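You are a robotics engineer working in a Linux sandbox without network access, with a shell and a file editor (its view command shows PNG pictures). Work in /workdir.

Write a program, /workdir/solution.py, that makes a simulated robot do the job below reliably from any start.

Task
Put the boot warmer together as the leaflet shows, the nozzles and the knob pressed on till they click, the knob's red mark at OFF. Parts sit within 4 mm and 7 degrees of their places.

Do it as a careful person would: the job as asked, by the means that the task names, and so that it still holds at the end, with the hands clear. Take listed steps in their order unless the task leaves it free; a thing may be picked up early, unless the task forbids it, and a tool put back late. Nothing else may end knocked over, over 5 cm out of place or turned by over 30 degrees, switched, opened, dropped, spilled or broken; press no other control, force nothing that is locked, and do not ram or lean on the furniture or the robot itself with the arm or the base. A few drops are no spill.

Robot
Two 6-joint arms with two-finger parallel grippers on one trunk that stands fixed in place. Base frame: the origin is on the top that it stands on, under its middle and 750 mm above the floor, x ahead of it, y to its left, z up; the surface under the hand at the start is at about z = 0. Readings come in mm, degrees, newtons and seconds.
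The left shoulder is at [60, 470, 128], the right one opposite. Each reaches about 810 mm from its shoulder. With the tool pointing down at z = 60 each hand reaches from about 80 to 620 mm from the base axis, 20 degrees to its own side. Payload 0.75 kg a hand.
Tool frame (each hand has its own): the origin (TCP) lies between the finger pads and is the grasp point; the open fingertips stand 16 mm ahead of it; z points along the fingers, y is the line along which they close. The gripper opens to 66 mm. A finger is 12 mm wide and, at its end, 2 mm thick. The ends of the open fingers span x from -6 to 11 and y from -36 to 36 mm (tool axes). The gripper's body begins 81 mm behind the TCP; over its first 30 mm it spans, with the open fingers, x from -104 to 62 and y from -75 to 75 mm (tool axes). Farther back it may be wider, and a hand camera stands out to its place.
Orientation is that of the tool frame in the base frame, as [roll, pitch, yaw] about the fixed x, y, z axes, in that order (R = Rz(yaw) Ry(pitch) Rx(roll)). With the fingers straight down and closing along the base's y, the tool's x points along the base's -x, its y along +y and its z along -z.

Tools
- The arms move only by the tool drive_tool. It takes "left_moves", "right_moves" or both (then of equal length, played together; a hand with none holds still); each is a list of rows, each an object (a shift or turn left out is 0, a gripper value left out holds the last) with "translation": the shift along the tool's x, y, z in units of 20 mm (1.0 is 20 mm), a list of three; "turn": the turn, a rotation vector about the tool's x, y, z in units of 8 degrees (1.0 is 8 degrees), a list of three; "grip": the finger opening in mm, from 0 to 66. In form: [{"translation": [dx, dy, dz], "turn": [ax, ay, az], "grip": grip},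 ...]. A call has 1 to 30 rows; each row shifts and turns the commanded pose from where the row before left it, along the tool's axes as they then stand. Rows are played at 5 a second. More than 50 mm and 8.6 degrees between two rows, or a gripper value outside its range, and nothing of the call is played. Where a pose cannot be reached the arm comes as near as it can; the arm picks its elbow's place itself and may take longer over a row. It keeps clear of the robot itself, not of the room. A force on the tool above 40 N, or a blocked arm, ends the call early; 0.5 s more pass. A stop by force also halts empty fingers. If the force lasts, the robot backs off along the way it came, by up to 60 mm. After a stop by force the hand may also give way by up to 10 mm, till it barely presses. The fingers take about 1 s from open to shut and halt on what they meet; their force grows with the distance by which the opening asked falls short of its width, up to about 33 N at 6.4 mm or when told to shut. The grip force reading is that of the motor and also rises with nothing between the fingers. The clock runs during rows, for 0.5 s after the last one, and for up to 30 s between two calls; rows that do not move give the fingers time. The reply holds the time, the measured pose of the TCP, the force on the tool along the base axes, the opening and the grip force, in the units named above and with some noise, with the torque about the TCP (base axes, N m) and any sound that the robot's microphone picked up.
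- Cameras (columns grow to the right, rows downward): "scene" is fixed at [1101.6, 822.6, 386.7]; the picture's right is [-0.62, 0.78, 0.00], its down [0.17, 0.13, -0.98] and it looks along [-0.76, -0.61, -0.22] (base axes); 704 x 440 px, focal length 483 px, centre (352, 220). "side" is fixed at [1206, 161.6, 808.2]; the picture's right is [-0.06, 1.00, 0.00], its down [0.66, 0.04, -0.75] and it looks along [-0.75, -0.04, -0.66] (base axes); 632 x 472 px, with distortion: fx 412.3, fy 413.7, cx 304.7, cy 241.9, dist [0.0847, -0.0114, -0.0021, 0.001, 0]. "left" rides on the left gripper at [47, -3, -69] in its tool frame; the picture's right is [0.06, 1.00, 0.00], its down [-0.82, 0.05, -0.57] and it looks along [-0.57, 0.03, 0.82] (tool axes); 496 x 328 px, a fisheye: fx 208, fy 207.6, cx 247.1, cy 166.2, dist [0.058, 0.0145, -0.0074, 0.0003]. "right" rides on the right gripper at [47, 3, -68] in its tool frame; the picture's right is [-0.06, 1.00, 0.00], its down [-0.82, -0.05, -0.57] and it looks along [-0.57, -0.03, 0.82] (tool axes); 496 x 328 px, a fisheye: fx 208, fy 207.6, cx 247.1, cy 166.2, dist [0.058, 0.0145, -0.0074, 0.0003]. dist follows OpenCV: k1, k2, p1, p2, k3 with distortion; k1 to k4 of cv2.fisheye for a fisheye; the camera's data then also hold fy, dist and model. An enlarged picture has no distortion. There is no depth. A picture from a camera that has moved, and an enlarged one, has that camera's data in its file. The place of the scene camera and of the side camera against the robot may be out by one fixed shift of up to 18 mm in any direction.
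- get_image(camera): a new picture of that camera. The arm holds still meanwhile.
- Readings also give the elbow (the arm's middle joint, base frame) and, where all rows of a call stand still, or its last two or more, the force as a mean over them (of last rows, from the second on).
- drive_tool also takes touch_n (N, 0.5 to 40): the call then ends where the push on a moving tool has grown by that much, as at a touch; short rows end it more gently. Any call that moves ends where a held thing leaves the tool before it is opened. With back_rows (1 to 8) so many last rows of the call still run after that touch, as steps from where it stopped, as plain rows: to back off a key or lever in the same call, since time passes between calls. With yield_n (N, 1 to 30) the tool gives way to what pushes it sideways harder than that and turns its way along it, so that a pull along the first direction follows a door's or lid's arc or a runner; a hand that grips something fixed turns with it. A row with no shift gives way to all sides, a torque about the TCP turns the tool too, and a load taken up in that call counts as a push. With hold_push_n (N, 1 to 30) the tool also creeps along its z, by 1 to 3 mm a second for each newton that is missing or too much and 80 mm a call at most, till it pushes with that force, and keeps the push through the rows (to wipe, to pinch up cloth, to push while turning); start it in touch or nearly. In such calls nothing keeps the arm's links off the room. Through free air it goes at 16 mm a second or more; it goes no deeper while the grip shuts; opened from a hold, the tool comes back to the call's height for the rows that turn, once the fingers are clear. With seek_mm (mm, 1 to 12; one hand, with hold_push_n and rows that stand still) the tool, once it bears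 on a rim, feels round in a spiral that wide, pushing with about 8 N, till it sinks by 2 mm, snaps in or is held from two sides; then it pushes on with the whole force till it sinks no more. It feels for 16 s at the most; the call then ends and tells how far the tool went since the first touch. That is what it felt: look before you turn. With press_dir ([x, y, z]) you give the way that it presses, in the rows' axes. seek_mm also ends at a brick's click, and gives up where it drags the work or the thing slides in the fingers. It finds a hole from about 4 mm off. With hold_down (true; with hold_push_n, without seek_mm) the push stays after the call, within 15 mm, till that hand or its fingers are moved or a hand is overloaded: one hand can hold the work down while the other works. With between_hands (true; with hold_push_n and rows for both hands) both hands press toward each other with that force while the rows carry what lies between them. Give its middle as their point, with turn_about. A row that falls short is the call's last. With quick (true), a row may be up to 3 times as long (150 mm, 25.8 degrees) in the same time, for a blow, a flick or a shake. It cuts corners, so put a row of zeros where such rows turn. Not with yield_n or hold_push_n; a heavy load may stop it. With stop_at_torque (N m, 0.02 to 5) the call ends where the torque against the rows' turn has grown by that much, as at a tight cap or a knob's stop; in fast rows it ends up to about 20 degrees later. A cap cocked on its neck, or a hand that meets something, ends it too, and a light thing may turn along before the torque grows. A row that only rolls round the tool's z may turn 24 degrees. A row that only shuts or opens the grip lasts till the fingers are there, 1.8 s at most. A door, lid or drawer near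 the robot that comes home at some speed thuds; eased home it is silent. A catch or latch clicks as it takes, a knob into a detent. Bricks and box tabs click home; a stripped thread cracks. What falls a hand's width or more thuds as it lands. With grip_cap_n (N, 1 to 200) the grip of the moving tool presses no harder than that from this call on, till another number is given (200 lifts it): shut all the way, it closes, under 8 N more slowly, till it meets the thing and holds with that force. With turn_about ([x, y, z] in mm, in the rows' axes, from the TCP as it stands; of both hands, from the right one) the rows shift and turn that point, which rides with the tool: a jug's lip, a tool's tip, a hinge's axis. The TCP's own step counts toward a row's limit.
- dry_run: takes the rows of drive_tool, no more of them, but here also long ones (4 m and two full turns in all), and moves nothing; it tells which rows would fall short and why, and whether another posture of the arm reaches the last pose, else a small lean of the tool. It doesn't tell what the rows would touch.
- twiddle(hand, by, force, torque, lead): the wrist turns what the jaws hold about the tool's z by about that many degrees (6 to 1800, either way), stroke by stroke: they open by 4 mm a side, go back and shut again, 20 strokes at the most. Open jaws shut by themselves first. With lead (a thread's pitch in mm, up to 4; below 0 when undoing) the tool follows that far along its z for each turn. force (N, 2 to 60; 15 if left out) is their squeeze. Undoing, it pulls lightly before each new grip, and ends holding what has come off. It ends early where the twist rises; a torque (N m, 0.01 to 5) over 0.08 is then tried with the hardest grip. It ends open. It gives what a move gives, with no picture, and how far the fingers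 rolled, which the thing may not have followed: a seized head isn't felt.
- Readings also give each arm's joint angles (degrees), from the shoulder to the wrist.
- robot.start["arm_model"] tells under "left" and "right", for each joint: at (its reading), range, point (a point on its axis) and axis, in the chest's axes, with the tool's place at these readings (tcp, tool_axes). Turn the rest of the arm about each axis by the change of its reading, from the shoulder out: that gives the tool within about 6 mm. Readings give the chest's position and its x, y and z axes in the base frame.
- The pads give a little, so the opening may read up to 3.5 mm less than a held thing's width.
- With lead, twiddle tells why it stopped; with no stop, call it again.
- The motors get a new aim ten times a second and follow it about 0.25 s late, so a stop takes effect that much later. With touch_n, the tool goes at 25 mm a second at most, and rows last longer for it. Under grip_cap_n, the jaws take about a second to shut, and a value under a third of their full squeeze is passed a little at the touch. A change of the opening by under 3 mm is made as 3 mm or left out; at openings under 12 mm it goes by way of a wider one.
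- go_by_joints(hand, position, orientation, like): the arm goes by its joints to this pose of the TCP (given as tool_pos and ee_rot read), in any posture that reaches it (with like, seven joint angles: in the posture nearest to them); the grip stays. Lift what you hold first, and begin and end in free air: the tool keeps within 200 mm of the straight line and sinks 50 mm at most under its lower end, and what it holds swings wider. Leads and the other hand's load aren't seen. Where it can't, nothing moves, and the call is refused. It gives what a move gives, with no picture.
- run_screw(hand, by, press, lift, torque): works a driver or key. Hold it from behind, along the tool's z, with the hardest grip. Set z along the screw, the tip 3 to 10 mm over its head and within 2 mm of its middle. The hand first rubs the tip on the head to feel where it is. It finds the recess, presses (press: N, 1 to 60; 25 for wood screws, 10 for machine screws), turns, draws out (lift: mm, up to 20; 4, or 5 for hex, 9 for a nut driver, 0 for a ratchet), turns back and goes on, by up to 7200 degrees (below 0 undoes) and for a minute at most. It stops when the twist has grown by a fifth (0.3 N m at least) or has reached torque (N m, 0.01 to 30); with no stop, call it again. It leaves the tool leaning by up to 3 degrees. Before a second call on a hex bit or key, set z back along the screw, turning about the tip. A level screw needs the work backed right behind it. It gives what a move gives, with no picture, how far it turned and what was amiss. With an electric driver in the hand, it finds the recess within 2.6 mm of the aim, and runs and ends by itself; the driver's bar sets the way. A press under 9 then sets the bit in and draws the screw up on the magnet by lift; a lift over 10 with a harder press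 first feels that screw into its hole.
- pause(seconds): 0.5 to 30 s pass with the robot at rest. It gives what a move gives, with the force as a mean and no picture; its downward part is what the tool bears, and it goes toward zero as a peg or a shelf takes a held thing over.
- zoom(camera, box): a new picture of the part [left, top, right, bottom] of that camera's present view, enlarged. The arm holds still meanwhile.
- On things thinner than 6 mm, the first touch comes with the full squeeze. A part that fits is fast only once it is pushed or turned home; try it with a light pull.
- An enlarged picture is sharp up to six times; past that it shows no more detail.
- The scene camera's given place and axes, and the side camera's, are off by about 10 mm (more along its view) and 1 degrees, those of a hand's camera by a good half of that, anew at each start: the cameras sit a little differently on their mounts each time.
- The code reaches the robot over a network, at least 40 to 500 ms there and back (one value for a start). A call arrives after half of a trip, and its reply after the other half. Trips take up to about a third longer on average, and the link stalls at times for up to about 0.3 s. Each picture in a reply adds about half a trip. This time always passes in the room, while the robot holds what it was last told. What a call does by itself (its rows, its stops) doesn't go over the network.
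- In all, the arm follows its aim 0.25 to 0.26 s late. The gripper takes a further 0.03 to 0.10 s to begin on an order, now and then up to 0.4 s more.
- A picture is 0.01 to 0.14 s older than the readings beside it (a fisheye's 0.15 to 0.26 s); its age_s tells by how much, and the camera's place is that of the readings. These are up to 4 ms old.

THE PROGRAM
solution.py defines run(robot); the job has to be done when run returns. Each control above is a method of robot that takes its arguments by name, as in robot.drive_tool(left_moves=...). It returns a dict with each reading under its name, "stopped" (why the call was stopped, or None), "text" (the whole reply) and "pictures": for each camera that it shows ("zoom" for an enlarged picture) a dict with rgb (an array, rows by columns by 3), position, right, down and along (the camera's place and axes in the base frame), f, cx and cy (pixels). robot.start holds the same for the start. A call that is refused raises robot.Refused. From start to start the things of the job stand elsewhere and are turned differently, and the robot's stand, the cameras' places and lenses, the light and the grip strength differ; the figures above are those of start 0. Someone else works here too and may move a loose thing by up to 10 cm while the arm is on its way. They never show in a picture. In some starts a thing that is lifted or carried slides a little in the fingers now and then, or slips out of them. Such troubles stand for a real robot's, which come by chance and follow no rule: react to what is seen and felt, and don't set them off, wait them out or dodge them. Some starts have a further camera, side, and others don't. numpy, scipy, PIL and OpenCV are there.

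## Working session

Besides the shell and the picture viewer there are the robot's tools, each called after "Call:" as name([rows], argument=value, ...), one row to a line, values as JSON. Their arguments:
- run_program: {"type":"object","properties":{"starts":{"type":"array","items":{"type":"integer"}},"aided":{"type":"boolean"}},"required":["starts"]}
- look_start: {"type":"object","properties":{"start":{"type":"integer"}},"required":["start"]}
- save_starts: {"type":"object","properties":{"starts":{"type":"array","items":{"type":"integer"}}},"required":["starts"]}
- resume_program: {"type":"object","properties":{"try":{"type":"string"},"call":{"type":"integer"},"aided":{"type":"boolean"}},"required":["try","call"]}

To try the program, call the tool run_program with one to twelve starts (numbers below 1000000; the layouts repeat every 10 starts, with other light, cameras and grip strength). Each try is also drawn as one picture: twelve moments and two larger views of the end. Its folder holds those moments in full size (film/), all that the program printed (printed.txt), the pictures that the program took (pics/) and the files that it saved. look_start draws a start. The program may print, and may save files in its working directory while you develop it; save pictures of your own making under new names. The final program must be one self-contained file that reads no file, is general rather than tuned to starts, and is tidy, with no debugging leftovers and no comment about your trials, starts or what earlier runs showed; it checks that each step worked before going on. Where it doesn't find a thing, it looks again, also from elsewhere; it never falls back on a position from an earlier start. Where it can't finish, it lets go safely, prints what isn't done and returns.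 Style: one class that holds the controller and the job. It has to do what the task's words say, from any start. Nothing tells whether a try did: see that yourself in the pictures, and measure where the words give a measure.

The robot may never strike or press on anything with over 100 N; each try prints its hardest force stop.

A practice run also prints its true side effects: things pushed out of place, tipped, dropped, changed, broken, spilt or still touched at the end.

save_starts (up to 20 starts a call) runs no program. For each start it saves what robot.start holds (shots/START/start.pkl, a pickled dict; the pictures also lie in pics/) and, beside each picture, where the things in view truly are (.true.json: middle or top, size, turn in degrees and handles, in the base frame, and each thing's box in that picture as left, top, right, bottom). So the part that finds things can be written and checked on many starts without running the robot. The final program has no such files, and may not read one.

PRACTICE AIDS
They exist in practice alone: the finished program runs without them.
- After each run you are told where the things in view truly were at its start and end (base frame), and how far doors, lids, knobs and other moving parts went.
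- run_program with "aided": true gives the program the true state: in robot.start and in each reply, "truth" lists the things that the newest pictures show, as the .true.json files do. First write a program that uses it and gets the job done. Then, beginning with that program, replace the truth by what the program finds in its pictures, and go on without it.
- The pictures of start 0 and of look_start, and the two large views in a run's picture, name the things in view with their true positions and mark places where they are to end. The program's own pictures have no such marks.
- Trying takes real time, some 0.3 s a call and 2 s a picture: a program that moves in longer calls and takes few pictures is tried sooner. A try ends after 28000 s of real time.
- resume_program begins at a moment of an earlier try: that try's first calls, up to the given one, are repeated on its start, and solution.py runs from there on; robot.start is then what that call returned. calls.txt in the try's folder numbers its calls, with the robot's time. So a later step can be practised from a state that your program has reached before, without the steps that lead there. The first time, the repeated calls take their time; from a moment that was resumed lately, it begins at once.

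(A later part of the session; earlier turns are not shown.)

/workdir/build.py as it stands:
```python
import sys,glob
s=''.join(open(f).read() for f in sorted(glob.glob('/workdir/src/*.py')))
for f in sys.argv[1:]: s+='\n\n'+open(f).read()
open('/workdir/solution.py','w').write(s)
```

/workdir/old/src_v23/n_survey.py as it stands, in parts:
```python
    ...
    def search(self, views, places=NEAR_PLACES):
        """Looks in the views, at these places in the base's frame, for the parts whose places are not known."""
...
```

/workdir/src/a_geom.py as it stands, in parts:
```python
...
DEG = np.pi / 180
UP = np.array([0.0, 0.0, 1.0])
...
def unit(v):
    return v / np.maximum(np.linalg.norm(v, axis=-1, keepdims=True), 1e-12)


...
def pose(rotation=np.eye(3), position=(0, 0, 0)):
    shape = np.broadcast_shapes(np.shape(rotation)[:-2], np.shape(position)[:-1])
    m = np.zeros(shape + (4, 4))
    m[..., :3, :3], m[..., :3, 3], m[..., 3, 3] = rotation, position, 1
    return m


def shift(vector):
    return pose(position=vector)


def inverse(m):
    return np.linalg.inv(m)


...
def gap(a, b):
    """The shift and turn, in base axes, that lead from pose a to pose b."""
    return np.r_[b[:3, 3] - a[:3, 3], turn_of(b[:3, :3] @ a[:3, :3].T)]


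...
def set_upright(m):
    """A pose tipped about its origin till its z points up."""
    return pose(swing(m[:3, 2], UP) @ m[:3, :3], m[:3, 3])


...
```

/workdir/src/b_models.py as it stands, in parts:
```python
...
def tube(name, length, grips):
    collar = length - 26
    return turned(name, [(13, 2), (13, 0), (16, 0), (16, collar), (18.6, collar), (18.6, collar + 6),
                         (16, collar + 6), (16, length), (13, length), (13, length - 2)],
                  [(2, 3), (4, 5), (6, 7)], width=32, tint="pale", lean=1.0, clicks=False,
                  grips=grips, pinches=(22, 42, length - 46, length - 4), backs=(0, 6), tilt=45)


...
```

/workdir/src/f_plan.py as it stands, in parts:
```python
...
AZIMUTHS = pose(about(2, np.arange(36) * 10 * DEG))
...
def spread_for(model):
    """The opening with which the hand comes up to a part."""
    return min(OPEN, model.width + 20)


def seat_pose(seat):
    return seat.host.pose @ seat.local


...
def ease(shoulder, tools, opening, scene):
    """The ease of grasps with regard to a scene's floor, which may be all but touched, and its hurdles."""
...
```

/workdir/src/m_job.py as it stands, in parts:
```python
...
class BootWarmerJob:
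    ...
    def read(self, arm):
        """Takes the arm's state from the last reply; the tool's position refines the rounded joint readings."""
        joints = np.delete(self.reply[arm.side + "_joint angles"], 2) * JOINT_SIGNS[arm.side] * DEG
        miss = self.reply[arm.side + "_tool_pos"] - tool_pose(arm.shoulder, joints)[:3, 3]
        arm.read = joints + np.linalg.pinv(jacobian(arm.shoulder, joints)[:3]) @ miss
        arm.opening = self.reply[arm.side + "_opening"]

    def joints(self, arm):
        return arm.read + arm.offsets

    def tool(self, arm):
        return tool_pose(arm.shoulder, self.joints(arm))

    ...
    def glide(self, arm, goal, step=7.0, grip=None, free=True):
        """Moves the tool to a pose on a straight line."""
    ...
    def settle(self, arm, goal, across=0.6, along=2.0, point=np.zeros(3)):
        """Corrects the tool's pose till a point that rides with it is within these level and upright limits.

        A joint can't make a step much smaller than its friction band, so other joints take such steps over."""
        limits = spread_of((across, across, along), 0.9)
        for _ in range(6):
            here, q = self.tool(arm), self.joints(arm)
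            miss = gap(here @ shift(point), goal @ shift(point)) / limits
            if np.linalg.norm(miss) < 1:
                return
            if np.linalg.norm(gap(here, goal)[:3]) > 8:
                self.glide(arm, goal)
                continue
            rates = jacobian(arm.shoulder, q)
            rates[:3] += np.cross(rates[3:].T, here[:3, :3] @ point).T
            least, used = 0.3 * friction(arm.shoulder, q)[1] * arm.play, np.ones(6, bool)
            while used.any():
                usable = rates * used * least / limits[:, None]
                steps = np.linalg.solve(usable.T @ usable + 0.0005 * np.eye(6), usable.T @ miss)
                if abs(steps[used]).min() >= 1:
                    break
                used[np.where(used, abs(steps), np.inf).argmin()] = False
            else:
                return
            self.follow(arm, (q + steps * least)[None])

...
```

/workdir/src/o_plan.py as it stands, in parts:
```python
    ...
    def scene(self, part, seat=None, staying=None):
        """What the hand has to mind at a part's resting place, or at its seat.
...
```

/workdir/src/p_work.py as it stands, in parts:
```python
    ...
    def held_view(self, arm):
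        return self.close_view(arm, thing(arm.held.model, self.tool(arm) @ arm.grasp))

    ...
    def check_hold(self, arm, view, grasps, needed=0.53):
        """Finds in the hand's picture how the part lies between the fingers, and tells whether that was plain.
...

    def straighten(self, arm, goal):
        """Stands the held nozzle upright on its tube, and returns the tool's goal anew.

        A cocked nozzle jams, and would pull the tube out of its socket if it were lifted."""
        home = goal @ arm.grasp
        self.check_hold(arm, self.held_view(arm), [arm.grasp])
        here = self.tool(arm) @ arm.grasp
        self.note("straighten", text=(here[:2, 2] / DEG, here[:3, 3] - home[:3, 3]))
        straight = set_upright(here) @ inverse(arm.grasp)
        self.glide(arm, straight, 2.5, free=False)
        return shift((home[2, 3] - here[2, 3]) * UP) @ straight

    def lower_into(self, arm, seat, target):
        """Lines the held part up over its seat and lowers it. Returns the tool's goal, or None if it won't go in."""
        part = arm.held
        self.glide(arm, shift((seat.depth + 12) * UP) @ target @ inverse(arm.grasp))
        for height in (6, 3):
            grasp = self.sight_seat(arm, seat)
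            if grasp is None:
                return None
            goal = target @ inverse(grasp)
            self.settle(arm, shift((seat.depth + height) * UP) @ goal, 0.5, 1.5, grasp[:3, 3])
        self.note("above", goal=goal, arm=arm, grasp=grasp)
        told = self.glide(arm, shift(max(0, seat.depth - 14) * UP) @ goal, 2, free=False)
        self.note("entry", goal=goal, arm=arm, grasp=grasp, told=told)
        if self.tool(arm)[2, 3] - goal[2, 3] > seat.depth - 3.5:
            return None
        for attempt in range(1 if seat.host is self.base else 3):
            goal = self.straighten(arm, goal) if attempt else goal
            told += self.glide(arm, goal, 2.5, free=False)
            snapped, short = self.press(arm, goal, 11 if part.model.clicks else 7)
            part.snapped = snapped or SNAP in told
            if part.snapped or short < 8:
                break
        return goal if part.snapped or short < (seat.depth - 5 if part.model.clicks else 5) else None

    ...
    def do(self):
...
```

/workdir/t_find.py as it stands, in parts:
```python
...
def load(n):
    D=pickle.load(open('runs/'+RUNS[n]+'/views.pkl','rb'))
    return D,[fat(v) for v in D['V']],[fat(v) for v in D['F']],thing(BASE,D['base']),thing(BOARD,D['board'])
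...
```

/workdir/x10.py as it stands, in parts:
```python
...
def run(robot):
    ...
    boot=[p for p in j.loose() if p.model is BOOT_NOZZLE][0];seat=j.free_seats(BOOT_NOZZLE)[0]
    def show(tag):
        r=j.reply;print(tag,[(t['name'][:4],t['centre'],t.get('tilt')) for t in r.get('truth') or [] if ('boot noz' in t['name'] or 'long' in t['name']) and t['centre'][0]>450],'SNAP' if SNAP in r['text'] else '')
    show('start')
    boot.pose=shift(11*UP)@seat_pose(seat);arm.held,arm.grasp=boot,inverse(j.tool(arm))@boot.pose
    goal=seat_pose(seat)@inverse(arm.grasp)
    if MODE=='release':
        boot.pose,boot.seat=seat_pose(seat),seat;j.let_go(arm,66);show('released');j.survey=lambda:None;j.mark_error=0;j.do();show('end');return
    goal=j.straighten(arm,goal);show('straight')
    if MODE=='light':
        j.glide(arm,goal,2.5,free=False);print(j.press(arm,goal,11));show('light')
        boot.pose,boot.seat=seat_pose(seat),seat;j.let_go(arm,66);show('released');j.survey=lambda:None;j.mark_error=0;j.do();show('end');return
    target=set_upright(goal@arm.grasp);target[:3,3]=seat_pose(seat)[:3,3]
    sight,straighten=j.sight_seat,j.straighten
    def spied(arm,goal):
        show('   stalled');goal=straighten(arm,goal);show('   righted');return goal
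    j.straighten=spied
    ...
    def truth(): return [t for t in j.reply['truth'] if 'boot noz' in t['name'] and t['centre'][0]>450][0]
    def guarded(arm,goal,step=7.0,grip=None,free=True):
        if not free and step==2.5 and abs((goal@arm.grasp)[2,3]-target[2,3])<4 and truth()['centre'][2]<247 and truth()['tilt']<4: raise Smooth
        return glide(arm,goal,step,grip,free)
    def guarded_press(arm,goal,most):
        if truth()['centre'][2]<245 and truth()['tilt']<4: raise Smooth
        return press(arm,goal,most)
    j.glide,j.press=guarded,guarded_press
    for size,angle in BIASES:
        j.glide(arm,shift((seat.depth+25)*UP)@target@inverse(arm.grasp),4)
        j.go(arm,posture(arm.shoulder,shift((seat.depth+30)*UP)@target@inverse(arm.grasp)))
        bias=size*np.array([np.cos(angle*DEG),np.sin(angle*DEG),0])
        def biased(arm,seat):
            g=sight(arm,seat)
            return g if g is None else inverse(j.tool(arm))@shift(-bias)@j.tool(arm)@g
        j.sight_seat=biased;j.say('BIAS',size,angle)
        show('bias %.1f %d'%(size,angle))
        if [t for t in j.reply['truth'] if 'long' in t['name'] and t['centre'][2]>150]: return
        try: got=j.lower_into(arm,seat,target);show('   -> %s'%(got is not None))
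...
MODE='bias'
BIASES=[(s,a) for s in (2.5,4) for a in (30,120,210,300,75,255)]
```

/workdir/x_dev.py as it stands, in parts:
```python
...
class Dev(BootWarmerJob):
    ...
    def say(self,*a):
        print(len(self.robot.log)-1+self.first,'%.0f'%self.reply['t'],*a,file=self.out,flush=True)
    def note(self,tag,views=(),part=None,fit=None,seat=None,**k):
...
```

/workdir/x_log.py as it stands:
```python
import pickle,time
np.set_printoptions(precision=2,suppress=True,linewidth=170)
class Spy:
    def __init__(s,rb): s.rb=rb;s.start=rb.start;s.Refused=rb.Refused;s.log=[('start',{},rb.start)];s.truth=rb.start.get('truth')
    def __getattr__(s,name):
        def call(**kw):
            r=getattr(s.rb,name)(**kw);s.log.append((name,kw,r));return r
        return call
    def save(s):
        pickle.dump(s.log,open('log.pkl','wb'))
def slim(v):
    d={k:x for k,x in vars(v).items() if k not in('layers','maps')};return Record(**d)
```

```bash
cd /workdir; cat runs/047_start133/dev.txt | sed 's/\.\([] ]\)/\1/g; s/  */ /g; s/\[ /[/g; s/ \]/]/g' | cut -c1-200; grep -n "def leeway" -B1 -A8 src/*.py; grep -n "def reach_ease" -A22 src/*.py; grep -n "LIMITS\|RANGE" src/*.py | head; grep -n "def posture" -A26 src/c_arm.py
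```

```text
476 1161 hold score 0.79 n146 moved [1.66 0.7 2.22] [5.12 7.49 -0.19] #105
476 1161 straighten (array([7.45, -5.11]), array([-3 , 3.9 , 13.77]))
479 1170 BIAS 2.5 30
481 1173 hold score 0.77 n94 moved [0.27 -0.15 -0.29] [0.15 -0.48 -0.01] #106
481 1173 hand score 0.62 n42 vs seat [-1.52 -0.77 22.86] lean [0.83 -0.23] #107
483 1173 joint score 0.71 n322 moved [0.22 -0.11 -0.03] [0.22 0.49 0.01] vs seat [-1.57 -0.82 22.83] lean [1.23 0.13] #108
487 1179 hold score 0.79 n94 moved [-0.34 -0.24 -0.19] [-0.28 0.25 -0.01] #111
487 1179 hand score 0.58 n47 vs seat [-0.11 2.58 26.05] lean [-0.43 -0.19] #112
489 1179 joint score 0.69 n326 moved [0.2 -0.33 0.01] [0.34 0.53 -0] vs seat [-0.04 2.42 26.06] lean [0.11 0.15] #113
495 1190 above off [3.3 -0.09 28.83] [-0.32 -0.95 0.25] F [0.2 -1 0.2] op 47.2
496 1194 entry off [0.23 -3.44 11.32] [-0.9 -0.34 -0.12] F [-0.3 0.7 0.6] op 47.2 
498 1198 push 3 off [1.79 -2.33 10.46] [-1.32 -0.98 0.07] F [1.4 -1.6 6.6] op 47.2 
499 1199 push 7 off [1.18 -2.85 10.37] [-1.4 -0.87 -0.04] F [1.9 -1.8 11.6] op 47.2 
500 1200 push 11 off [0.99 -2.64 10.27] [-1.51 -0.79 0.13] F [0.7 -2.6 13.1] op 47.2 
502 1202 hold score 0.84 n145 moved [0.21 -0.01 1.21] [7.32 9.2 -0.31] #116
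502 1202 straighten (array([8.06, -5.04]), array([-3.55, 0.71, 12.29]))
src/c_arm.py-57-
src/c_arm.py:58:def leeway(q):
src/c_arm.py-59-    """How far, in degrees, the tightest joint is from the end of its working range."""
src/c_arm.py-60-    return np.minimum(q - JOINT_LOW, JOINT_HIGH - q).min(-1) / DEG
src/c_arm.py-61-
src/c_arm.py-62-
src/c_arm.py-63-def jacobian(shoulder, q):
src/c_arm.py-64-    here = tool_pose(shoulder, q)
src/c_arm.py-65-    return np.array([gap(here, there) for there in tool_pose(shoulder, q + 1e-5 * np.eye(6))]).T / 1e-5
src/c_arm.py-66-
src/f_plan.py:78:def reach_ease(shoulder, tools, opening):
src/f_plan.py-79-    """How easily the joints take the hand into and out of each tool pose: near 0 at best, -inf where they can't."""
src/f_plan.py-80-    q = posture(shoulder, stages_of(tools))
src/f_plan.py-81-    free = leeway(q).min(-1)
src/f_plan.py-82-    low = carry(tools, np.vstack(both_fingers(FINGER[0], opening) + tuple(HAND_BLOCKS)))[..., 2].min(-1)
src/f_plan.py-83-    fit = (free > 2) & (np.ptp(q, axis=-2).max(-1) < 50 * DEG) & (low > 0.5)
src/f_plan.py-84-    return np.where(fit, -3 * np.exp(-free.clip(0) / 8) - abs(q[..., 0, 3::2]).sum(-1) / 5, -np.inf)
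src/f_plan.py-85-
src/f_plan.py-86-
src/f_plan.py-87-def hurdle(solids, weight, price=np.inf, owner=None):
src/f_plan.py-88-    """Solids to keep clear of, how much nearness to them counts, and what it costs to clear them away."""
src/f_plan.py-89-    return Record(solids=solids, weight=weight, price=price, owner=owner)
src/f_plan.py-90-
src/f_plan.py-91-
src/f_plan.py-92-def hurdle_of(t):
src/f_plan.py-93-    """A loose thing as a hurdle. At a touch it would fall over or roll away."""
src/f_plan.py-94-    return hurdle(solids_of([t]), 7, t.price, t)
src/f_plan.py-95-
src/f_plan.py-96-
src/f_plan.py-97-def hindrances(shoulder, tools, opening, hurdles):
src/f_plan.py-98-    """For each hurdle, what it costs the grasps at these tool poses; inf where it is in the way."""
src/f_plan.py-99-    q, skin = posture(shoulder, stages_of(tools)), hand_skin(opening)
src/f_plan.py-100-    rooms = [(h, arm_room(shoulder, q, skin, h.solids, 30.0, False).min(-1)) for h in hurdles]
45:def posture(shoulder, tool):
46-    """The joint angles (elbow up, wrist bent down) for tool poses; out of reach, the arm is stretched."""
47-    wrist = tool[..., :3, 3] - HAND * tool[..., :3, 2] - shoulder
48-    upper, slant = np.linalg.norm(ELBOW), np.arctan2(ELBOW[0], ELBOW[2])
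49-    bend = np.arccos(np.clip(((wrist ** 2).sum(-1) - upper ** 2 - FOREARM ** 2) / (2 * upper * FOREARM), -1, 1))
50-    swivel = np.arctan2(wrist[..., 1], wrist[..., 0])
51-    lift = (np.arctan2(np.hypot(wrist[..., 0], wrist[..., 1]), wrist[..., 2]) - slant
52-            - np.arctan2(FOREARM * np.sin(bend), upper + FOREARM * np.cos(bend)))
53-    rest = np.swapaxes(about(2, swivel) @ about(1, lift + bend + slant), -1, -2) @ tool[..., :3, :3]
54-    return np.stack([swivel, lift, bend + slant, np.arctan2(rest[..., 1, 2], rest[..., 0, 2]),
55-                     np.arccos(np.clip(rest[..., 2, 2], -1, 1)), np.arctan2(rest[..., 2, 1], -rest[..., 2, 0])], -1)
56-
57-
58-def leeway(q):
59-    """How far, in degrees, the tightest joint is from the end of its working range."""
60-    return np.minimum(q - JOINT_LOW, JOINT_HIGH - q).min(-1) / DEG
61-
62-
63-def jacobian(shoulder, q):
64-    here = tool_pose(shoulder, q)
65-    return np.array([gap(here, there) for there in tool_pose(shoulder, q + 1e-5 * np.eye(6))]).T / 1e-5
66-
67-
68-def block_skin(block, step):
69-    """Points on the faces of a six-sided block, given by its eight corners."""
70-    block = np.reshape(block, (2, 2, 2, 3))
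71-    spans = [np.linalg.norm(np.diff(block, axis=k), axis=-1).max() for k in range(3)]
```

```bash
cd /workdir && sed -n 1,44p src/c_arm.py; grep -n "def friction" -A14 src/c_arm.py; cat > tmp/q1.py <<'E'
import pickle,numpy as np,glob,re
np.set_printoptions(precision=2,suppress=True,linewidth=170)
log=pickle.load(open('/workdir/runs/043_start133/log.pkl','rb'))
for k in range(495,518):
    n,kw,r=log[k]
    if n=='drive_tool':
        t=[t['centre'] for t in r.get('truth') or [] if 'boot noz' in t['name'] and t['centre'][0]>450]
        print(k,len(kw['left_moves']),r['left_tool_pos'],r['left_joint angles'],t)
rows=[]
for f in sorted(glob.glob('/workdir/runs/0[234]*/dev.txt')):
    name=None
    for l in open(f):
        m=re.search(r'plan (\w+)',l)
        if m: name=m.group(1)
        m=re.search(r'^(\d+) \d+ above off \[\s*(\S+)\s+(\S+)\s+([-\d.]+)',l)
        if m and name: rows.append((np.hypot(float(m.group(2)),float(m.group(3))),name,f.split('/')[-2],int(m.group(1))))
v=np.array([r[0] for r in rows]);print(len(v),np.percentile(v,[50,75,90,95,99]))
for r in sorted(rows)[-14:]: print(r)
E
python3 tmp/q1.py
```

```text
# ---------------------------------------------------------------- the arm

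ELBOW = np.array([59.5, 0.0, 300.0])
FOREARM, HAND, OPEN = 300.0, 199.8, 66.0
JOINT_LOW = np.array([-120, -98, 27, -166, 11, -166]) * DEG
JOINT_HIGH = np.array([120, 67, 165, 166, 120, 166]) * DEG
JOINT_SIGNS = {"left": np.array([-1, 1, 1, -1, 1, -1]), "right": np.ones(6)}
LEVERS = np.array([520, 520, 400, 170, 200, 130])
STIFFNESS = np.array([130.0, 190.0, 330.0, 60.0, 130.0, 30.0]) * 1000
ROCKING = np.array([1.2, 2.2, -1.6, 1.5, 1.5, 1.5]) * DEG
LENS = np.array([47.0, 0.0, -68.0])
SIGHT = 18 * DEG
FINGER = np.array([[(x, y, z) for x in xs for y in ys] for z, xs, ys in
                   ((16, (-1.9, 8.3), (0, 0.9)), (-48, (-25.7, 21.4), (6.6, 29)), (-70, (-25.7, 21.4), (6.6, 29)))])
HAND_BLOCKS = [corners((-32, 32), (-75, 75), (-95, -70)), corners((-30, 24), (-22, 22), (-200, -95)),
               corners((40, 62), (-9, 9), (-92, -66)),
               np.array([(x, y, z) for x, z in ((-103, -100), (-118, -126), (-57, -126), (-70, -153))
                         for y in (-22, 22)], float),
               np.array([(x, y, z) for x, z in ((-30, -90), (-30, -115), (-80, -112), (-64, -140))
                         for y in (-22, 22)], float)]
UPPER_ARM_SKIN = np.vstack([corners((10,), (-20, 20), range(130, 250, 9)),
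                            [(x, y, 238 + 0.62 * x) for x in range(20, 81, 12) for y in (-42, 42)]])
ELBOW_SKIN = corners((20,), (-50, 50), range(-12, 80, 15))
FOREARM_SPINE, FOREARM_RADII = corners((0,), (0,), range(90, 301, 30)), np.array([25, 25, 25, 30, 36, 36, 36, 36])
UPPER_ARM_SOLID = hull(corners((-35, 60), (-35, 35), (0, 335)))
FOREARM_SOLID = hull(corners((-35, 35), (-35, 35), (-30, 330)))
HAND_SOLIDS = [hull(block) for block in HAND_BLOCKS]


def links(shoulder, q):
    """The poses of upper arm, forearm and tool at joint angles q (..., 6)."""
    swivel = about(2, q[..., 0])
    upper, fore = swivel @ about(1, q[..., 1]), swivel @ about(1, q[..., 1] + q[..., 2])
    elbow = shoulder + upper @ ELBOW
    tool = fore @ about(2, q[..., 3]) @ about(1, q[..., 4]) @ about(2, q[..., 5])
    return pose(upper, shoulder), pose(fore, elbow), pose(tool, elbow + FOREARM * fore[..., 2] + HAND * tool[..., 2])


def tool_pose(shoulder, q):
    return links(shoulder, q)[2]


126:def friction(shoulder, q):
127-    """For each joint, the middle and half the width of the band in which its aim leaves it at rest."""
128-    _, fore, tool = links(shoulder, q)
129-    out = unit((fore[:3, 3] + FOREARM * fore[:3, 2] - shoulder) * (1, 1, 0))
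130-    weight = tool[:3, 3] - 120 * tool[:3, 2]
131-    from_shoulder, from_elbow = (weight - shoulder) @ out / 450, (weight - fore[:3, 3]) @ out / 320
132-    return (np.array([0, -1.1 * from_shoulder, -0.42 * from_elbow, 0, 0, 0]) * DEG,
133-            np.array([0.12, 0.15 + 0.8 * from_shoulder, 0.1 + 0.25 * from_elbow, 0.15, 0.28, 0.25]) * DEG)
134-
135-
136-def travel(a, b):
137-    """Roughly how far, in mm, the hand's parts move between two postures."""
138-    return np.linalg.norm((a - b) * LEVERS, axis=-1)
139-
140-
495 6 [490.4, 139.5, 297.4] [38.5, 7.7, 0.0, 78.8, -3.6, 47.4, 4.7] [[491.0, 143.0, 288.0]]
496 7 [488.8, 135.6, 269.8] [39.2, 8.4, 0.0, 82.5, -4.8, 44.3, 6.3] [[490.0, 139.0, 261.0]]
500 4 [490.5, 138.4, 271.6] [38.9, 7.9, 0.0, 83.3, -5.0, 43.1, 5.9] [[492.0, 142.0, 262.0]]
501 4 [489.7, 136.7, 273.0] [39.0, 7.9, 0.0, 83.1, -5.0, 43.1, 6.3] [[491.0, 140.0, 264.0]]
502 4 [489.2, 137.1, 271.1] [39.0, 7.9, 0.0, 83.3, -4.9, 43.1, 6.3] [[490.0, 140.0, 262.0]]
503 4 [489.6, 136.9, 271.9] [39.0, 7.9, 0.0, 83.3, -4.9, 43.0, 6.3] [[491.0, 140.0, 263.0]]
504 4 [489.7, 136.6, 273.6] [39.0, 7.9, 0.0, 82.9, -4.9, 43.3, 6.3] [[491.0, 140.0, 264.0]]
505 4 [489.7, 137.2, 273.0] [39.0, 7.9, 0.0, 83.1, -4.9, 43.2, 5.5] [[491.0, 140.0, 264.0]]
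509 4 [489.3, 138.4, 266.6] [38.7, 7.9, 0.0, 84.1, -4.2, 42.7, 5.2] [[490.0, 141.0, 257.0]]
510 4 [489.8, 138.6, 267.4] [38.7, 7.9, 0.0, 84.0, -4.5, 42.7, 5.3] [[491.0, 142.0, 258.0]]
511 4 [489.7, 138.6, 267.8] [38.9, 7.9, 0.0, 83.9, -5.2, 42.8, 6.3] [[491.0, 142.0, 258.0]]
512 4 [489.5, 137.2, 268.9] [39.0, 7.9, 0.0, 83.8, -5.0, 42.5, 5.7] [[491.0, 141.0, 259.0]]
513 4 [489.4, 139.6, 267.6] [38.9, 7.9, 0.0, 83.8, -5.3, 43.2, 5.9] [[490.0, 143.0, 258.0]]
514 4 [489.1, 136.9, 269.4] [38.9, 7.9, 0.0, 83.7, -4.4, 42.8, 5.9] [[490.0, 140.0, 260.0]]
515 14 [490.8, 135.3, 250.9] [39.0, 8.7, 0.0, 86.1, -4.9, 39.8, 5.9] [[492.0, 139.0, 242.0]]
516 7 [490.4, 136.5, 250.7] [39.0, 8.2, 0.0, 87.2, -5.5, 38.6, 6.6] [[492.0, 140.0, 242.0]]
517 3 [490.4, 136.5, 250.6] [39.0, 8.2, 0.0, 87.2, -5.3, 38.6, 6.4] [[492.0, 140.0, 242.0]]
265 [0.53 0.98 1.51 1.82 2.62]
(np.float64(1.8309560344257312), 'short', '023_start24', 181)
(np.float64(1.9361043360315062), 'mitten', '023_start24', 292)
(np.float64(1.9382982226685346), 'mitten', '023_start21', 313)
(np.float64(1.9448650338776725), 'long', '026_start47', 455)
(np.float64(1.9557607215607946), 'knob', '026_start36', 166)
(np.float64(2.01357890334598), 'knob', '021_start7', 91)
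(np.float64(2.064945519862449), 'short', '025_start39', 154)
(np.float64(2.090215299915298), 'mitten', '026_start47', 370)
(np.float64(2.169239498073), 'short', '032_start126', 194)
(np.float64(2.2507998578283233), 'knob', '032_start116', 171)
(np.float64(2.605263902179585), 'long', '028_start57', 452)
(np.float64(2.639337037969952), 'short', '025_start40', 191)
(np.float64(2.675985799663369), 'long', '022_start5', 408)
(np.float64(3.15635866149587), 'short', '032_start116', 221)
```

```bash
cd /workdir && python3 - <<'E'
p='src/m_job.py';s=open(p).read()
s=s.replace('''        for _ in range(6):
            here, q = self.tool(arm), self.joints(arm)
            miss = gap(here @ shift(point), goal @ shift(point)) / limits
            if np.linalg.norm(miss) < 1:
''','''        for allowance in [1] * 6 + [2.5] * 4:
            here, q = self.tool(arm), self.joints(arm)
            miss = gap(here @ shift(point), goal @ shift(point)) / limits
            if np.linalg.norm(miss) < allowance:
''')
open(p,'w').write(s)
p='src/p_work.py';s=open(p).read()
s=s.replace('''        straight = set_upright(here) @ inverse(arm.grasp)
        self.glide(arm, straight, 2.5, free=False)
''','''        straight = pose(goal[:3, :3], (set_upright(here) @ inverse(arm.grasp))[:3, 3])
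        self.glide(arm, straight, 2.5, free=False)
        arm.grasp = inverse(straight) @ set_upright(here)
''')
open(p,'w').write(s)
E
python3 build.py x_log.py x_dev.py x10.py
```

```text
(no output)
```

Call:
resume_program(try="042_start133", call=552, aided=true)

```text
start 133: the program ran to its end; ended at 1169 s after 4 calls; force stops 0; side effects: bd nozzle4 is still touched; picture: runs/048_start133/film.png
truly, at the start (base frame, mm): long air tube middle [157.0, -204.0, 18.0], turned 143.0 degrees; short air tube middle [263.0, 55.0, 62.0], turned 157.0 degrees; short air tube middle [584.0, 35.0, 53.0], turned -81.0 degrees; long air tube middle [682.0, 134.0, 83.0], turned -64.0 degrees; boot nozzle middle [229.0, -238.0, 25.0], turned 176.0 degrees; mitten nozzle middle [360.0, -108.0, 28.0], turned 117.0 degrees; mitten nozzle middle [545.0, 206.0, 46.0], turned -156.0 degrees; boot nozzle middle [744.0, 189.0, 25.0], turned -45.0 degrees; timer knob middle [490.0, 246.0, 19.0], turned 10.0 degrees; boot warmer leaflet middle [177.0, 235.0, 133.0], turned 30.0 degrees; boot warmer base middle [442.0, 53.0, 46.0], turned 45.0 degrees; warmer parts board middle [421.0, 74.0, 15.0], turned 45.0 degrees
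truly, at the end (base frame, mm): long air tube middle [354.0, 5.0, 140.0], turned -63.0 degrees; short air tube middle [445.0, 95.0, 110.0], turned -178.0 degrees; short air tube middle [399.0, 50.0, 110.0], turned -107.0 degrees; long air tube middle [489.0, 143.0, 179.0], turned -126.0 degrees; boot nozzle middle [354.0, 5.0, 236.0], turned 112.0 degrees; mitten nozzle middle [399.0, 50.0, 179.0], turned -125.0 degrees; mitten nozzle middle [445.0, 95.0, 179.0], turned -121.0 degrees; boot nozzle middle [489.0, 142.0, 287.0], turned 74.0 degrees; timer knob middle [469.0, 26.0, 67.0], turned 43.0 degrees; boot warmer base middle [442.0, 53.0, 46.0], turned 45.0 degrees; warmer parts board middle [421.0, 74.0, 15.0], turned 45.0 degrees
start [('long', [488.0, 142.0, 140.0], 1), ('boot', [492.0, 141.0, 248.0], 9)] 
straight [('long', [486.0, 143.0, 142.0], 3), ('boot', [486.0, 144.0, 249.0], 7)] 
bias 2.5 30 [('long', [489.0, 143.0, 179.0], 2), ('boot', [489.0, 142.0, 287.0], 7)]
```

```bash
cd /workdir && python3 - <<'E'
p='src/p_work.py';s=open(p).read()
old=s[s.index("    def straighten("):s.index("    def lower_into(")]
new='''    def straighten(self, arm, seat, goal):
        """Tips the hand, and swings it if it needs room for that, till the held nozzle stands upright on its tube.

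        A cocked nozzle jams, and would pull the tube out if it were lifted. Returns the tool's goal anew."""
        part, home, swings = arm.held, goal @ arm.grasp, np.arange(-3, 4)
        self.check_hold(arm, self.held_view(arm), [arm.grasp])
        rise = shift((part.pose[2, 3] - home[2, 3]) * UP)
        goals = inverse(rise) @ set_upright(part.pose) @ AZIMUTHS[swings] @ inverse(arm.grasp)
        merits = ease(arm.shoulder, goals, spread_for(part.model), self.scene(part, seat)) - abs(swings)
        self.note("straighten", text=(part.pose[:2, 2] / DEG, rise[2, 3], merits))
        if np.isfinite(merits.max()):
            goal = goals[merits.argmax()]
            self.glide(arm, rise @ goal, 2.5, free=False)
        return goal

'''
s=s.replace(old,new).replace("self.straighten(arm, goal) if attempt","self.straighten(arm, seat, goal) if attempt")
open(p,'w').write(s)
s=open('x10.py').read()
s=s.replace("j.straighten(arm,goal)","j.straighten(arm,seat,goal)").replace("def spied(arm,goal)","def spied(arm,seat,goal)").replace("goal=straighten(arm,goal)","goal=straighten(arm,seat,goal)")
s=s.replace("    for size,angle in BIASES:\n","    for size,angle in BIASES:\n        target=set_upright(j.tool(arm)@arm.grasp);target[:3,3]=seat_pose(seat)[:3,3]\n")
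s=s.replace("BIASES=[(s,a) for s in (2.5,4) for a in (30,120,210,300,75,255)]","BIASES=[(3,330),(3,150),(3,60),(3,240),(4,150),(4,330),(4,105),(4,195),(4,15),(4,285),(5,150),(5,330)]")
open('x10.py','w').write(s)
E
python3 build.py x_log.py x_dev.py x10.py
```

```text
(no output)
```

Call:
resume_program(try="042_start133", call=552, aided=true)

```text
start 133: the program ran to its end; ended at 1222 s after 36 calls; force stops 0; side effects: bd nozzle4 is still touched; picture: runs/049_start133/film.png
truly, at the start (base frame, mm): long air tube middle [157.0, -204.0, 18.0], turned 143.0 degrees; short air tube middle [263.0, 55.0, 62.0], turned 157.0 degrees; short air tube middle [584.0, 35.0, 53.0], turned -81.0 degrees; long air tube middle [682.0, 134.0, 83.0], turned -64.0 degrees; boot nozzle middle [229.0, -238.0, 25.0], turned 176.0 degrees; mitten nozzle middle [360.0, -108.0, 28.0], turned 117.0 degrees; mitten nozzle middle [545.0, 206.0, 46.0], turned -156.0 degrees; boot nozzle middle [744.0, 189.0, 25.0], turned -45.0 degrees; timer knob middle [490.0, 246.0, 19.0], turned 10.0 degrees; boot warmer leaflet middle [177.0, 235.0, 133.0], turned 30.0 degrees; boot warmer base middle [442.0, 53.0, 46.0], turned 45.0 degrees; warmer parts board middle [421.0, 74.0, 15.0], turned 45.0 degrees
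truly, at the end (base frame, mm): long air tube middle [354.0, 5.0, 140.0], turned -63.0 degrees; short air tube middle [445.0, 95.0, 110.0], turned -178.0 degrees; short air tube middle [399.0, 50.0, 110.0], turned -107.0 degrees; long air tube middle [486.0, 141.0, 183.0], turned -117.0 degrees; boot nozzle middle [354.0, 5.0, 236.0], turned 112.0 degrees; mitten nozzle middle [399.0, 50.0, 179.0], turned -125.0 degrees; mitten nozzle middle [445.0, 95.0, 179.0], turned -121.0 degrees; boot nozzle middle [491.0, 141.0, 284.0], turned 83.0 degrees; timer knob middle [469.0, 26.0, 67.0], turned 43.0 degrees; boot warmer base middle [442.0, 53.0, 46.0], turned 45.0 degrees; warmer parts board middle [421.0, 74.0, 15.0], turned 45.0 degrees
start [('long', [488.0, 142.0, 140.0], 1), ('boot', [492.0, 141.0, 248.0], 9)] 
straight [('long', [489.0, 141.0, 140.0], 1), ('boot', [487.0, 143.0, 250.0], 1)] 
bias 3.0 330 [('long', [490.0, 141.0, 140.0], 0), ('boot', [492.0, 141.0, 286.0], 1)] 
   stalled [('long', [491.0, 142.0, 140.0], 1), ('boot', [496.0, 140.0, 246.0], 8)] 
   righted [('long', [492.0, 142.0, 141.0], 2), ('boot', [495.0, 145.0, 248.0], 0)] 
   smooth [('long', [492.0, 141.0, 140.0], 2), ('boot', [494.0, 141.0, 241.0], 1)] 
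bias 3.0 150 [('long', [486.0, 140.0, 183.0], 4), ('boot', [491.0, 141.0, 284.0], 0)]
```

```bash
cd /workdir && sed -i "s/^MODE=.*/MODE='light'/" x10.py && python3 build.py x_log.py x_dev.py x10.py
```

```text
(no output)
```

Call:
resume_program(try="042_start133", call=552, aided=true)

```text
start 133: the program ran to its end; ended at 1258 s after 39 calls; force stops 0; side effects: none; picture: runs/050_start133/film.png
truly, at the start (base frame, mm): long air tube middle [157.0, -204.0, 18.0], turned 143.0 degrees; short air tube middle [263.0, 55.0, 62.0], turned 157.0 degrees; short air tube middle [584.0, 35.0, 53.0], turned -81.0 degrees; long air tube middle [682.0, 134.0, 83.0], turned -64.0 degrees; boot nozzle middle [229.0, -238.0, 25.0], turned 176.0 degrees; mitten nozzle middle [360.0, -108.0, 28.0], turned 117.0 degrees; mitten nozzle middle [545.0, 206.0, 46.0], turned -156.0 degrees; boot nozzle middle [744.0, 189.0, 25.0], turned -45.0 degrees; timer knob middle [490.0, 246.0, 19.0], turned 10.0 degrees; boot warmer leaflet middle [177.0, 235.0, 133.0], turned 30.0 degrees; boot warmer base middle [442.0, 53.0, 46.0], turned 45.0 degrees; warmer parts board middle [421.0, 74.0, 15.0], turned 45.0 degrees
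truly, at the end (base frame, mm): long air tube middle [354.0, 5.0, 140.0], turned -63.0 degrees; short air tube middle [445.0, 95.0, 110.0], turned -178.0 degrees; short air tube middle [399.0, 50.0, 110.0], turned -107.0 degrees; long air tube middle [490.0, 140.0, 140.0], turned -127.0 degrees; boot nozzle middle [354.0, 5.0, 236.0], turned 112.0 degrees; mitten nozzle middle [399.0, 50.0, 179.0], turned -125.0 degrees; mitten nozzle middle [445.0, 95.0, 179.0], turned -121.0 degrees; boot nozzle middle [490.0, 140.0, 236.0], turned 73.0 degrees; timer knob middle [469.0, 26.0, 67.0], turned 43.0 degrees; yellow t-shirt middle [555.0, 599.0, 34.0], its own corners (two of the hem, then the upper outer ends) [[581.0, 663.0, 1.0], [578.0, 594.0, 1.0], [470.0, 528.0, 1.0], [510.0, 620.0, 1.0]], the middle of its top edge [529.0, 602.0, 64.0], 17% lying open; boot warmer leaflet middle [179.0, 237.0, 133.0], turned 30.0 degrees
start [('long', [488.0, 142.0, 140.0], 1), ('boot', [492.0, 141.0, 248.0], 9)] 
straight [('long', [488.0, 141.0, 140.0], 2), ('boot', [486.0, 142.0, 250.0], 1)] 
(False, np.float64(5.968601929112907))
light [('long', [489.0, 141.0, 140.0], 1), ('boot', [488.0, 142.0, 240.0], 1)] 
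released [('long', [490.0, 140.0, 140.0], 0), ('boot', [490.0, 141.0, 240.0], 0)] 
done: the boot warmer is put together
end [('long', [490.0, 140.0, 140.0], 0), ('boot', [490.0, 140.0, 236.0], 0)]
```

```bash
cd /workdir && sed -i "s/^MODE=.*/MODE='release'/" x10.py && python3 build.py x_log.py x_dev.py x10.py
```

```text
(no output)
```

Call:
resume_program(try="042_start133", call=552, aided=true)

```text
start 133: the program ran to its end; ended at 1245 s after 31 calls; force stops 0; side effects: none; picture: runs/051_start133/film.png
truly, at the start (base frame, mm): long air tube middle [157.0, -204.0, 18.0], turned 143.0 degrees; short air tube middle [263.0, 55.0, 62.0], turned 157.0 degrees; short air tube middle [584.0, 35.0, 53.0], turned -81.0 degrees; long air tube middle [682.0, 134.0, 83.0], turned -64.0 degrees; boot nozzle middle [229.0, -238.0, 25.0], turned 176.0 degrees; mitten nozzle middle [360.0, -108.0, 28.0], turned 117.0 degrees; mitten nozzle middle [545.0, 206.0, 46.0], turned -156.0 degrees; boot nozzle middle [744.0, 189.0, 25.0], turned -45.0 degrees; timer knob middle [490.0, 246.0, 19.0], turned 10.0 degrees; boot warmer leaflet middle [177.0, 235.0, 133.0], turned 30.0 degrees; boot warmer base middle [442.0, 53.0, 46.0], turned 45.0 degrees; warmer parts board middle [421.0, 74.0, 15.0], turned 45.0 degrees
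truly, at the end (base frame, mm): long air tube middle [354.0, 5.0, 140.0], turned -63.0 degrees; short air tube middle [445.0, 95.0, 110.0], turned -178.0 degrees; short air tube middle [399.0, 50.0, 110.0], turned -107.0 degrees; long air tube middle [490.0, 141.0, 140.0], turned -127.0 degrees; boot nozzle middle [354.0, 5.0, 236.0], turned 112.0 degrees; mitten nozzle middle [399.0, 50.0, 179.0], turned -125.0 degrees; mitten nozzle middle [445.0, 95.0, 179.0], turned -121.0 degrees; boot nozzle middle [490.0, 141.0, 236.0], turned 74.0 degrees; timer knob middle [469.0, 26.0, 67.0], turned 43.0 degrees; yellow t-shirt middle [555.0, 599.0, 34.0], its own corners (two of the hem, then the upper outer ends) [[581.0, 663.0, 1.0], [578.0, 594.0, 1.0], [470.0, 528.0, 1.0], [510.0, 620.0, 1.0]], the middle of its top edge [529.0, 602.0, 64.0], 17% lying open; boot warmer leaflet middle [178.0, 239.0, 133.0], turned 30.0 degrees
start [('long', [488.0, 142.0, 140.0], 1), ('boot', [492.0, 141.0, 248.0], 9)] 
released [('long', [490.0, 141.0, 140.0], 0), ('boot', [494.0, 138.0, 247.0], 10)] 
done: the boot warmer is put together
end [('long', [490.0, 141.0, 140.0], 0), ('boot', [490.0, 141.0, 236.0], 0)]
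```

```bash
cd /workdir && for r in 050 051; do echo == $r; cat runs/${r}_start133/dev.txt | sed 's/\.\([] ]\)/\1/g; s/  */ /g; s/\[ /[/g; s/ \]/]/g' | grep -v "track\|found" | cut -c1-200; done
```

```text
== 050
476 1161 hold score 0.79 n146 moved [1.66 0.7 2.22] [5.12 7.49 -0.19] #105
476 1161 straighten (array([7.45, -5.11]), np.float64(13.76833499573911), array([-3.79, -2.85, -2.14, -1.24, -2.11, -2.97, -4.01]))
479 1170 push 3 off [1.04 -1.2 7.33] [-0.89 -0.96 0.18] F [1.7 -0.6 6] op 47.2 
480 1171 push 7 off [0.49 -1.18 6.46] [-0.89 -0.67 -0.11] F [1.2 -0.6 9] op 47.2 
481 1173 push 11 off [0.17 -1.2 5.97] [-0.72 -0.56 -0.21] F [-0.4 0.2 12] op 47.2 
486 1183 pick score 0.80 n174 moved [-0.13 0.11 4.96] [-0.1 0.4 0] #106
492 1194 push 3 off [-1.29 -0.38 6.49] [-0.6 -0.66 0.09] F [0 1.2 -0.1] op 0.0 
493 1196 push 7 off [-1.29 -0.28 6.19] [-0.57 -0.62 0.1] F [0.9 -2.4 6.7] op 0.0 
494 1197 push 11 off [-1.59 -0.39 5.8] [-0.58 -0.48 0.09] F [-2.1 3.5 8.5] op 0.0 
495 1198 push 14 off [-1.59 -0.79 5.7] [-0.71 -0.48 0.07] F [0.2 0.8 12.2] op 0.0 
496 1200 push 18 off [-2.09 -1.29 5.02] [-0.74 -0.3 -0.05] F [-0.6 -0.4 16] op 0.0 
497 1201 push 22 off [-1.1 -0.5 1.23] [-0.19 0.05 -0.09] F [-1.5 -0.2 17.5] op 0.0 heard: snap
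500 1211 slide (np.float64(-0.7064595670947084), array([176.15, 232.35]), array([-0 , 0 , 29.84]))
== 051
479 1168 pick score 0.84 n147 moved [5.06 -3.44 11.19] [6.01 8.12 -0] #105
485 1184 push 3 off [-2.07 0.66 12.5] [-1.17 -1.32 -0.26] F [1.9 -1.1 4.3] op 0.0 
486 1185 push 7 off [-1.48 1.26 8.29] [-0.54 -0.99 -0.22] F [-0.9 0.7 4.6] op 0.0 
487 1186 push 11 off [-1.78 0.65 7.22] [-0.67 -0.68 -0.24] F [0.6 0 10.4] op 0.0 
488 1188 push 14 off [-1.48 0.56 6.22] [-0.63 -0.65 -0.23] F [-0.2 -0.1 13.5] op 0.0 
489 1189 push 18 off [-1.58 0.35 3.23] [-0.37 -0.3 -0.25] F [1.1 -1 14.5] op 0.0 
490 1190 push 22 off [-1.38 0.05 1.54] [-0.25 -0.14 -0.26] F [-1 1.7 20.7] op 0.0 heard: snap
493 1200 slide (np.float64(-0.7064595670947084), array([176.15, 232.35]), array([-0 , 0 , 29.84]))
```

```bash
cd /workdir && cat > x11.py <<'E'
import traceback
class Biased(Dev):
    k=0
    def put_on(self,arm,seat):
        self.k+=1;self.tries=0
        super().put_on(arm,seat)
    def lower_into(self,arm,seat,target):
        self.tries+=1
        return super().lower_into(arm,seat,target)
    def sight_seat(self,arm,seat):
        g=super().sight_seat(arm,seat)
        if g is None or seat.host is self.base or self.tries>1: return g
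        tool=self.tool(arm);bias=2.8*unit(tool[:3,2]*(1,1,0))*(1 if self.k%3 else -1)
        self.say('BIAS',bias)
        return inverse(tool)@shift(-bias)@tool@g
def run(robot):
    rb=Spy(robot)
    try:
        j=Biased(rb);j.out=open('dev.txt','w');j.do()
    except Exception: print(traceback.format_exc()[-900:])
    finally:
        for name,kw,r in rb.log[1:]: r.pop('pictures',None)
        rb.save()
E
python3 build.py x_log.py x_dev.py x11.py
```

```text
(no output)
```

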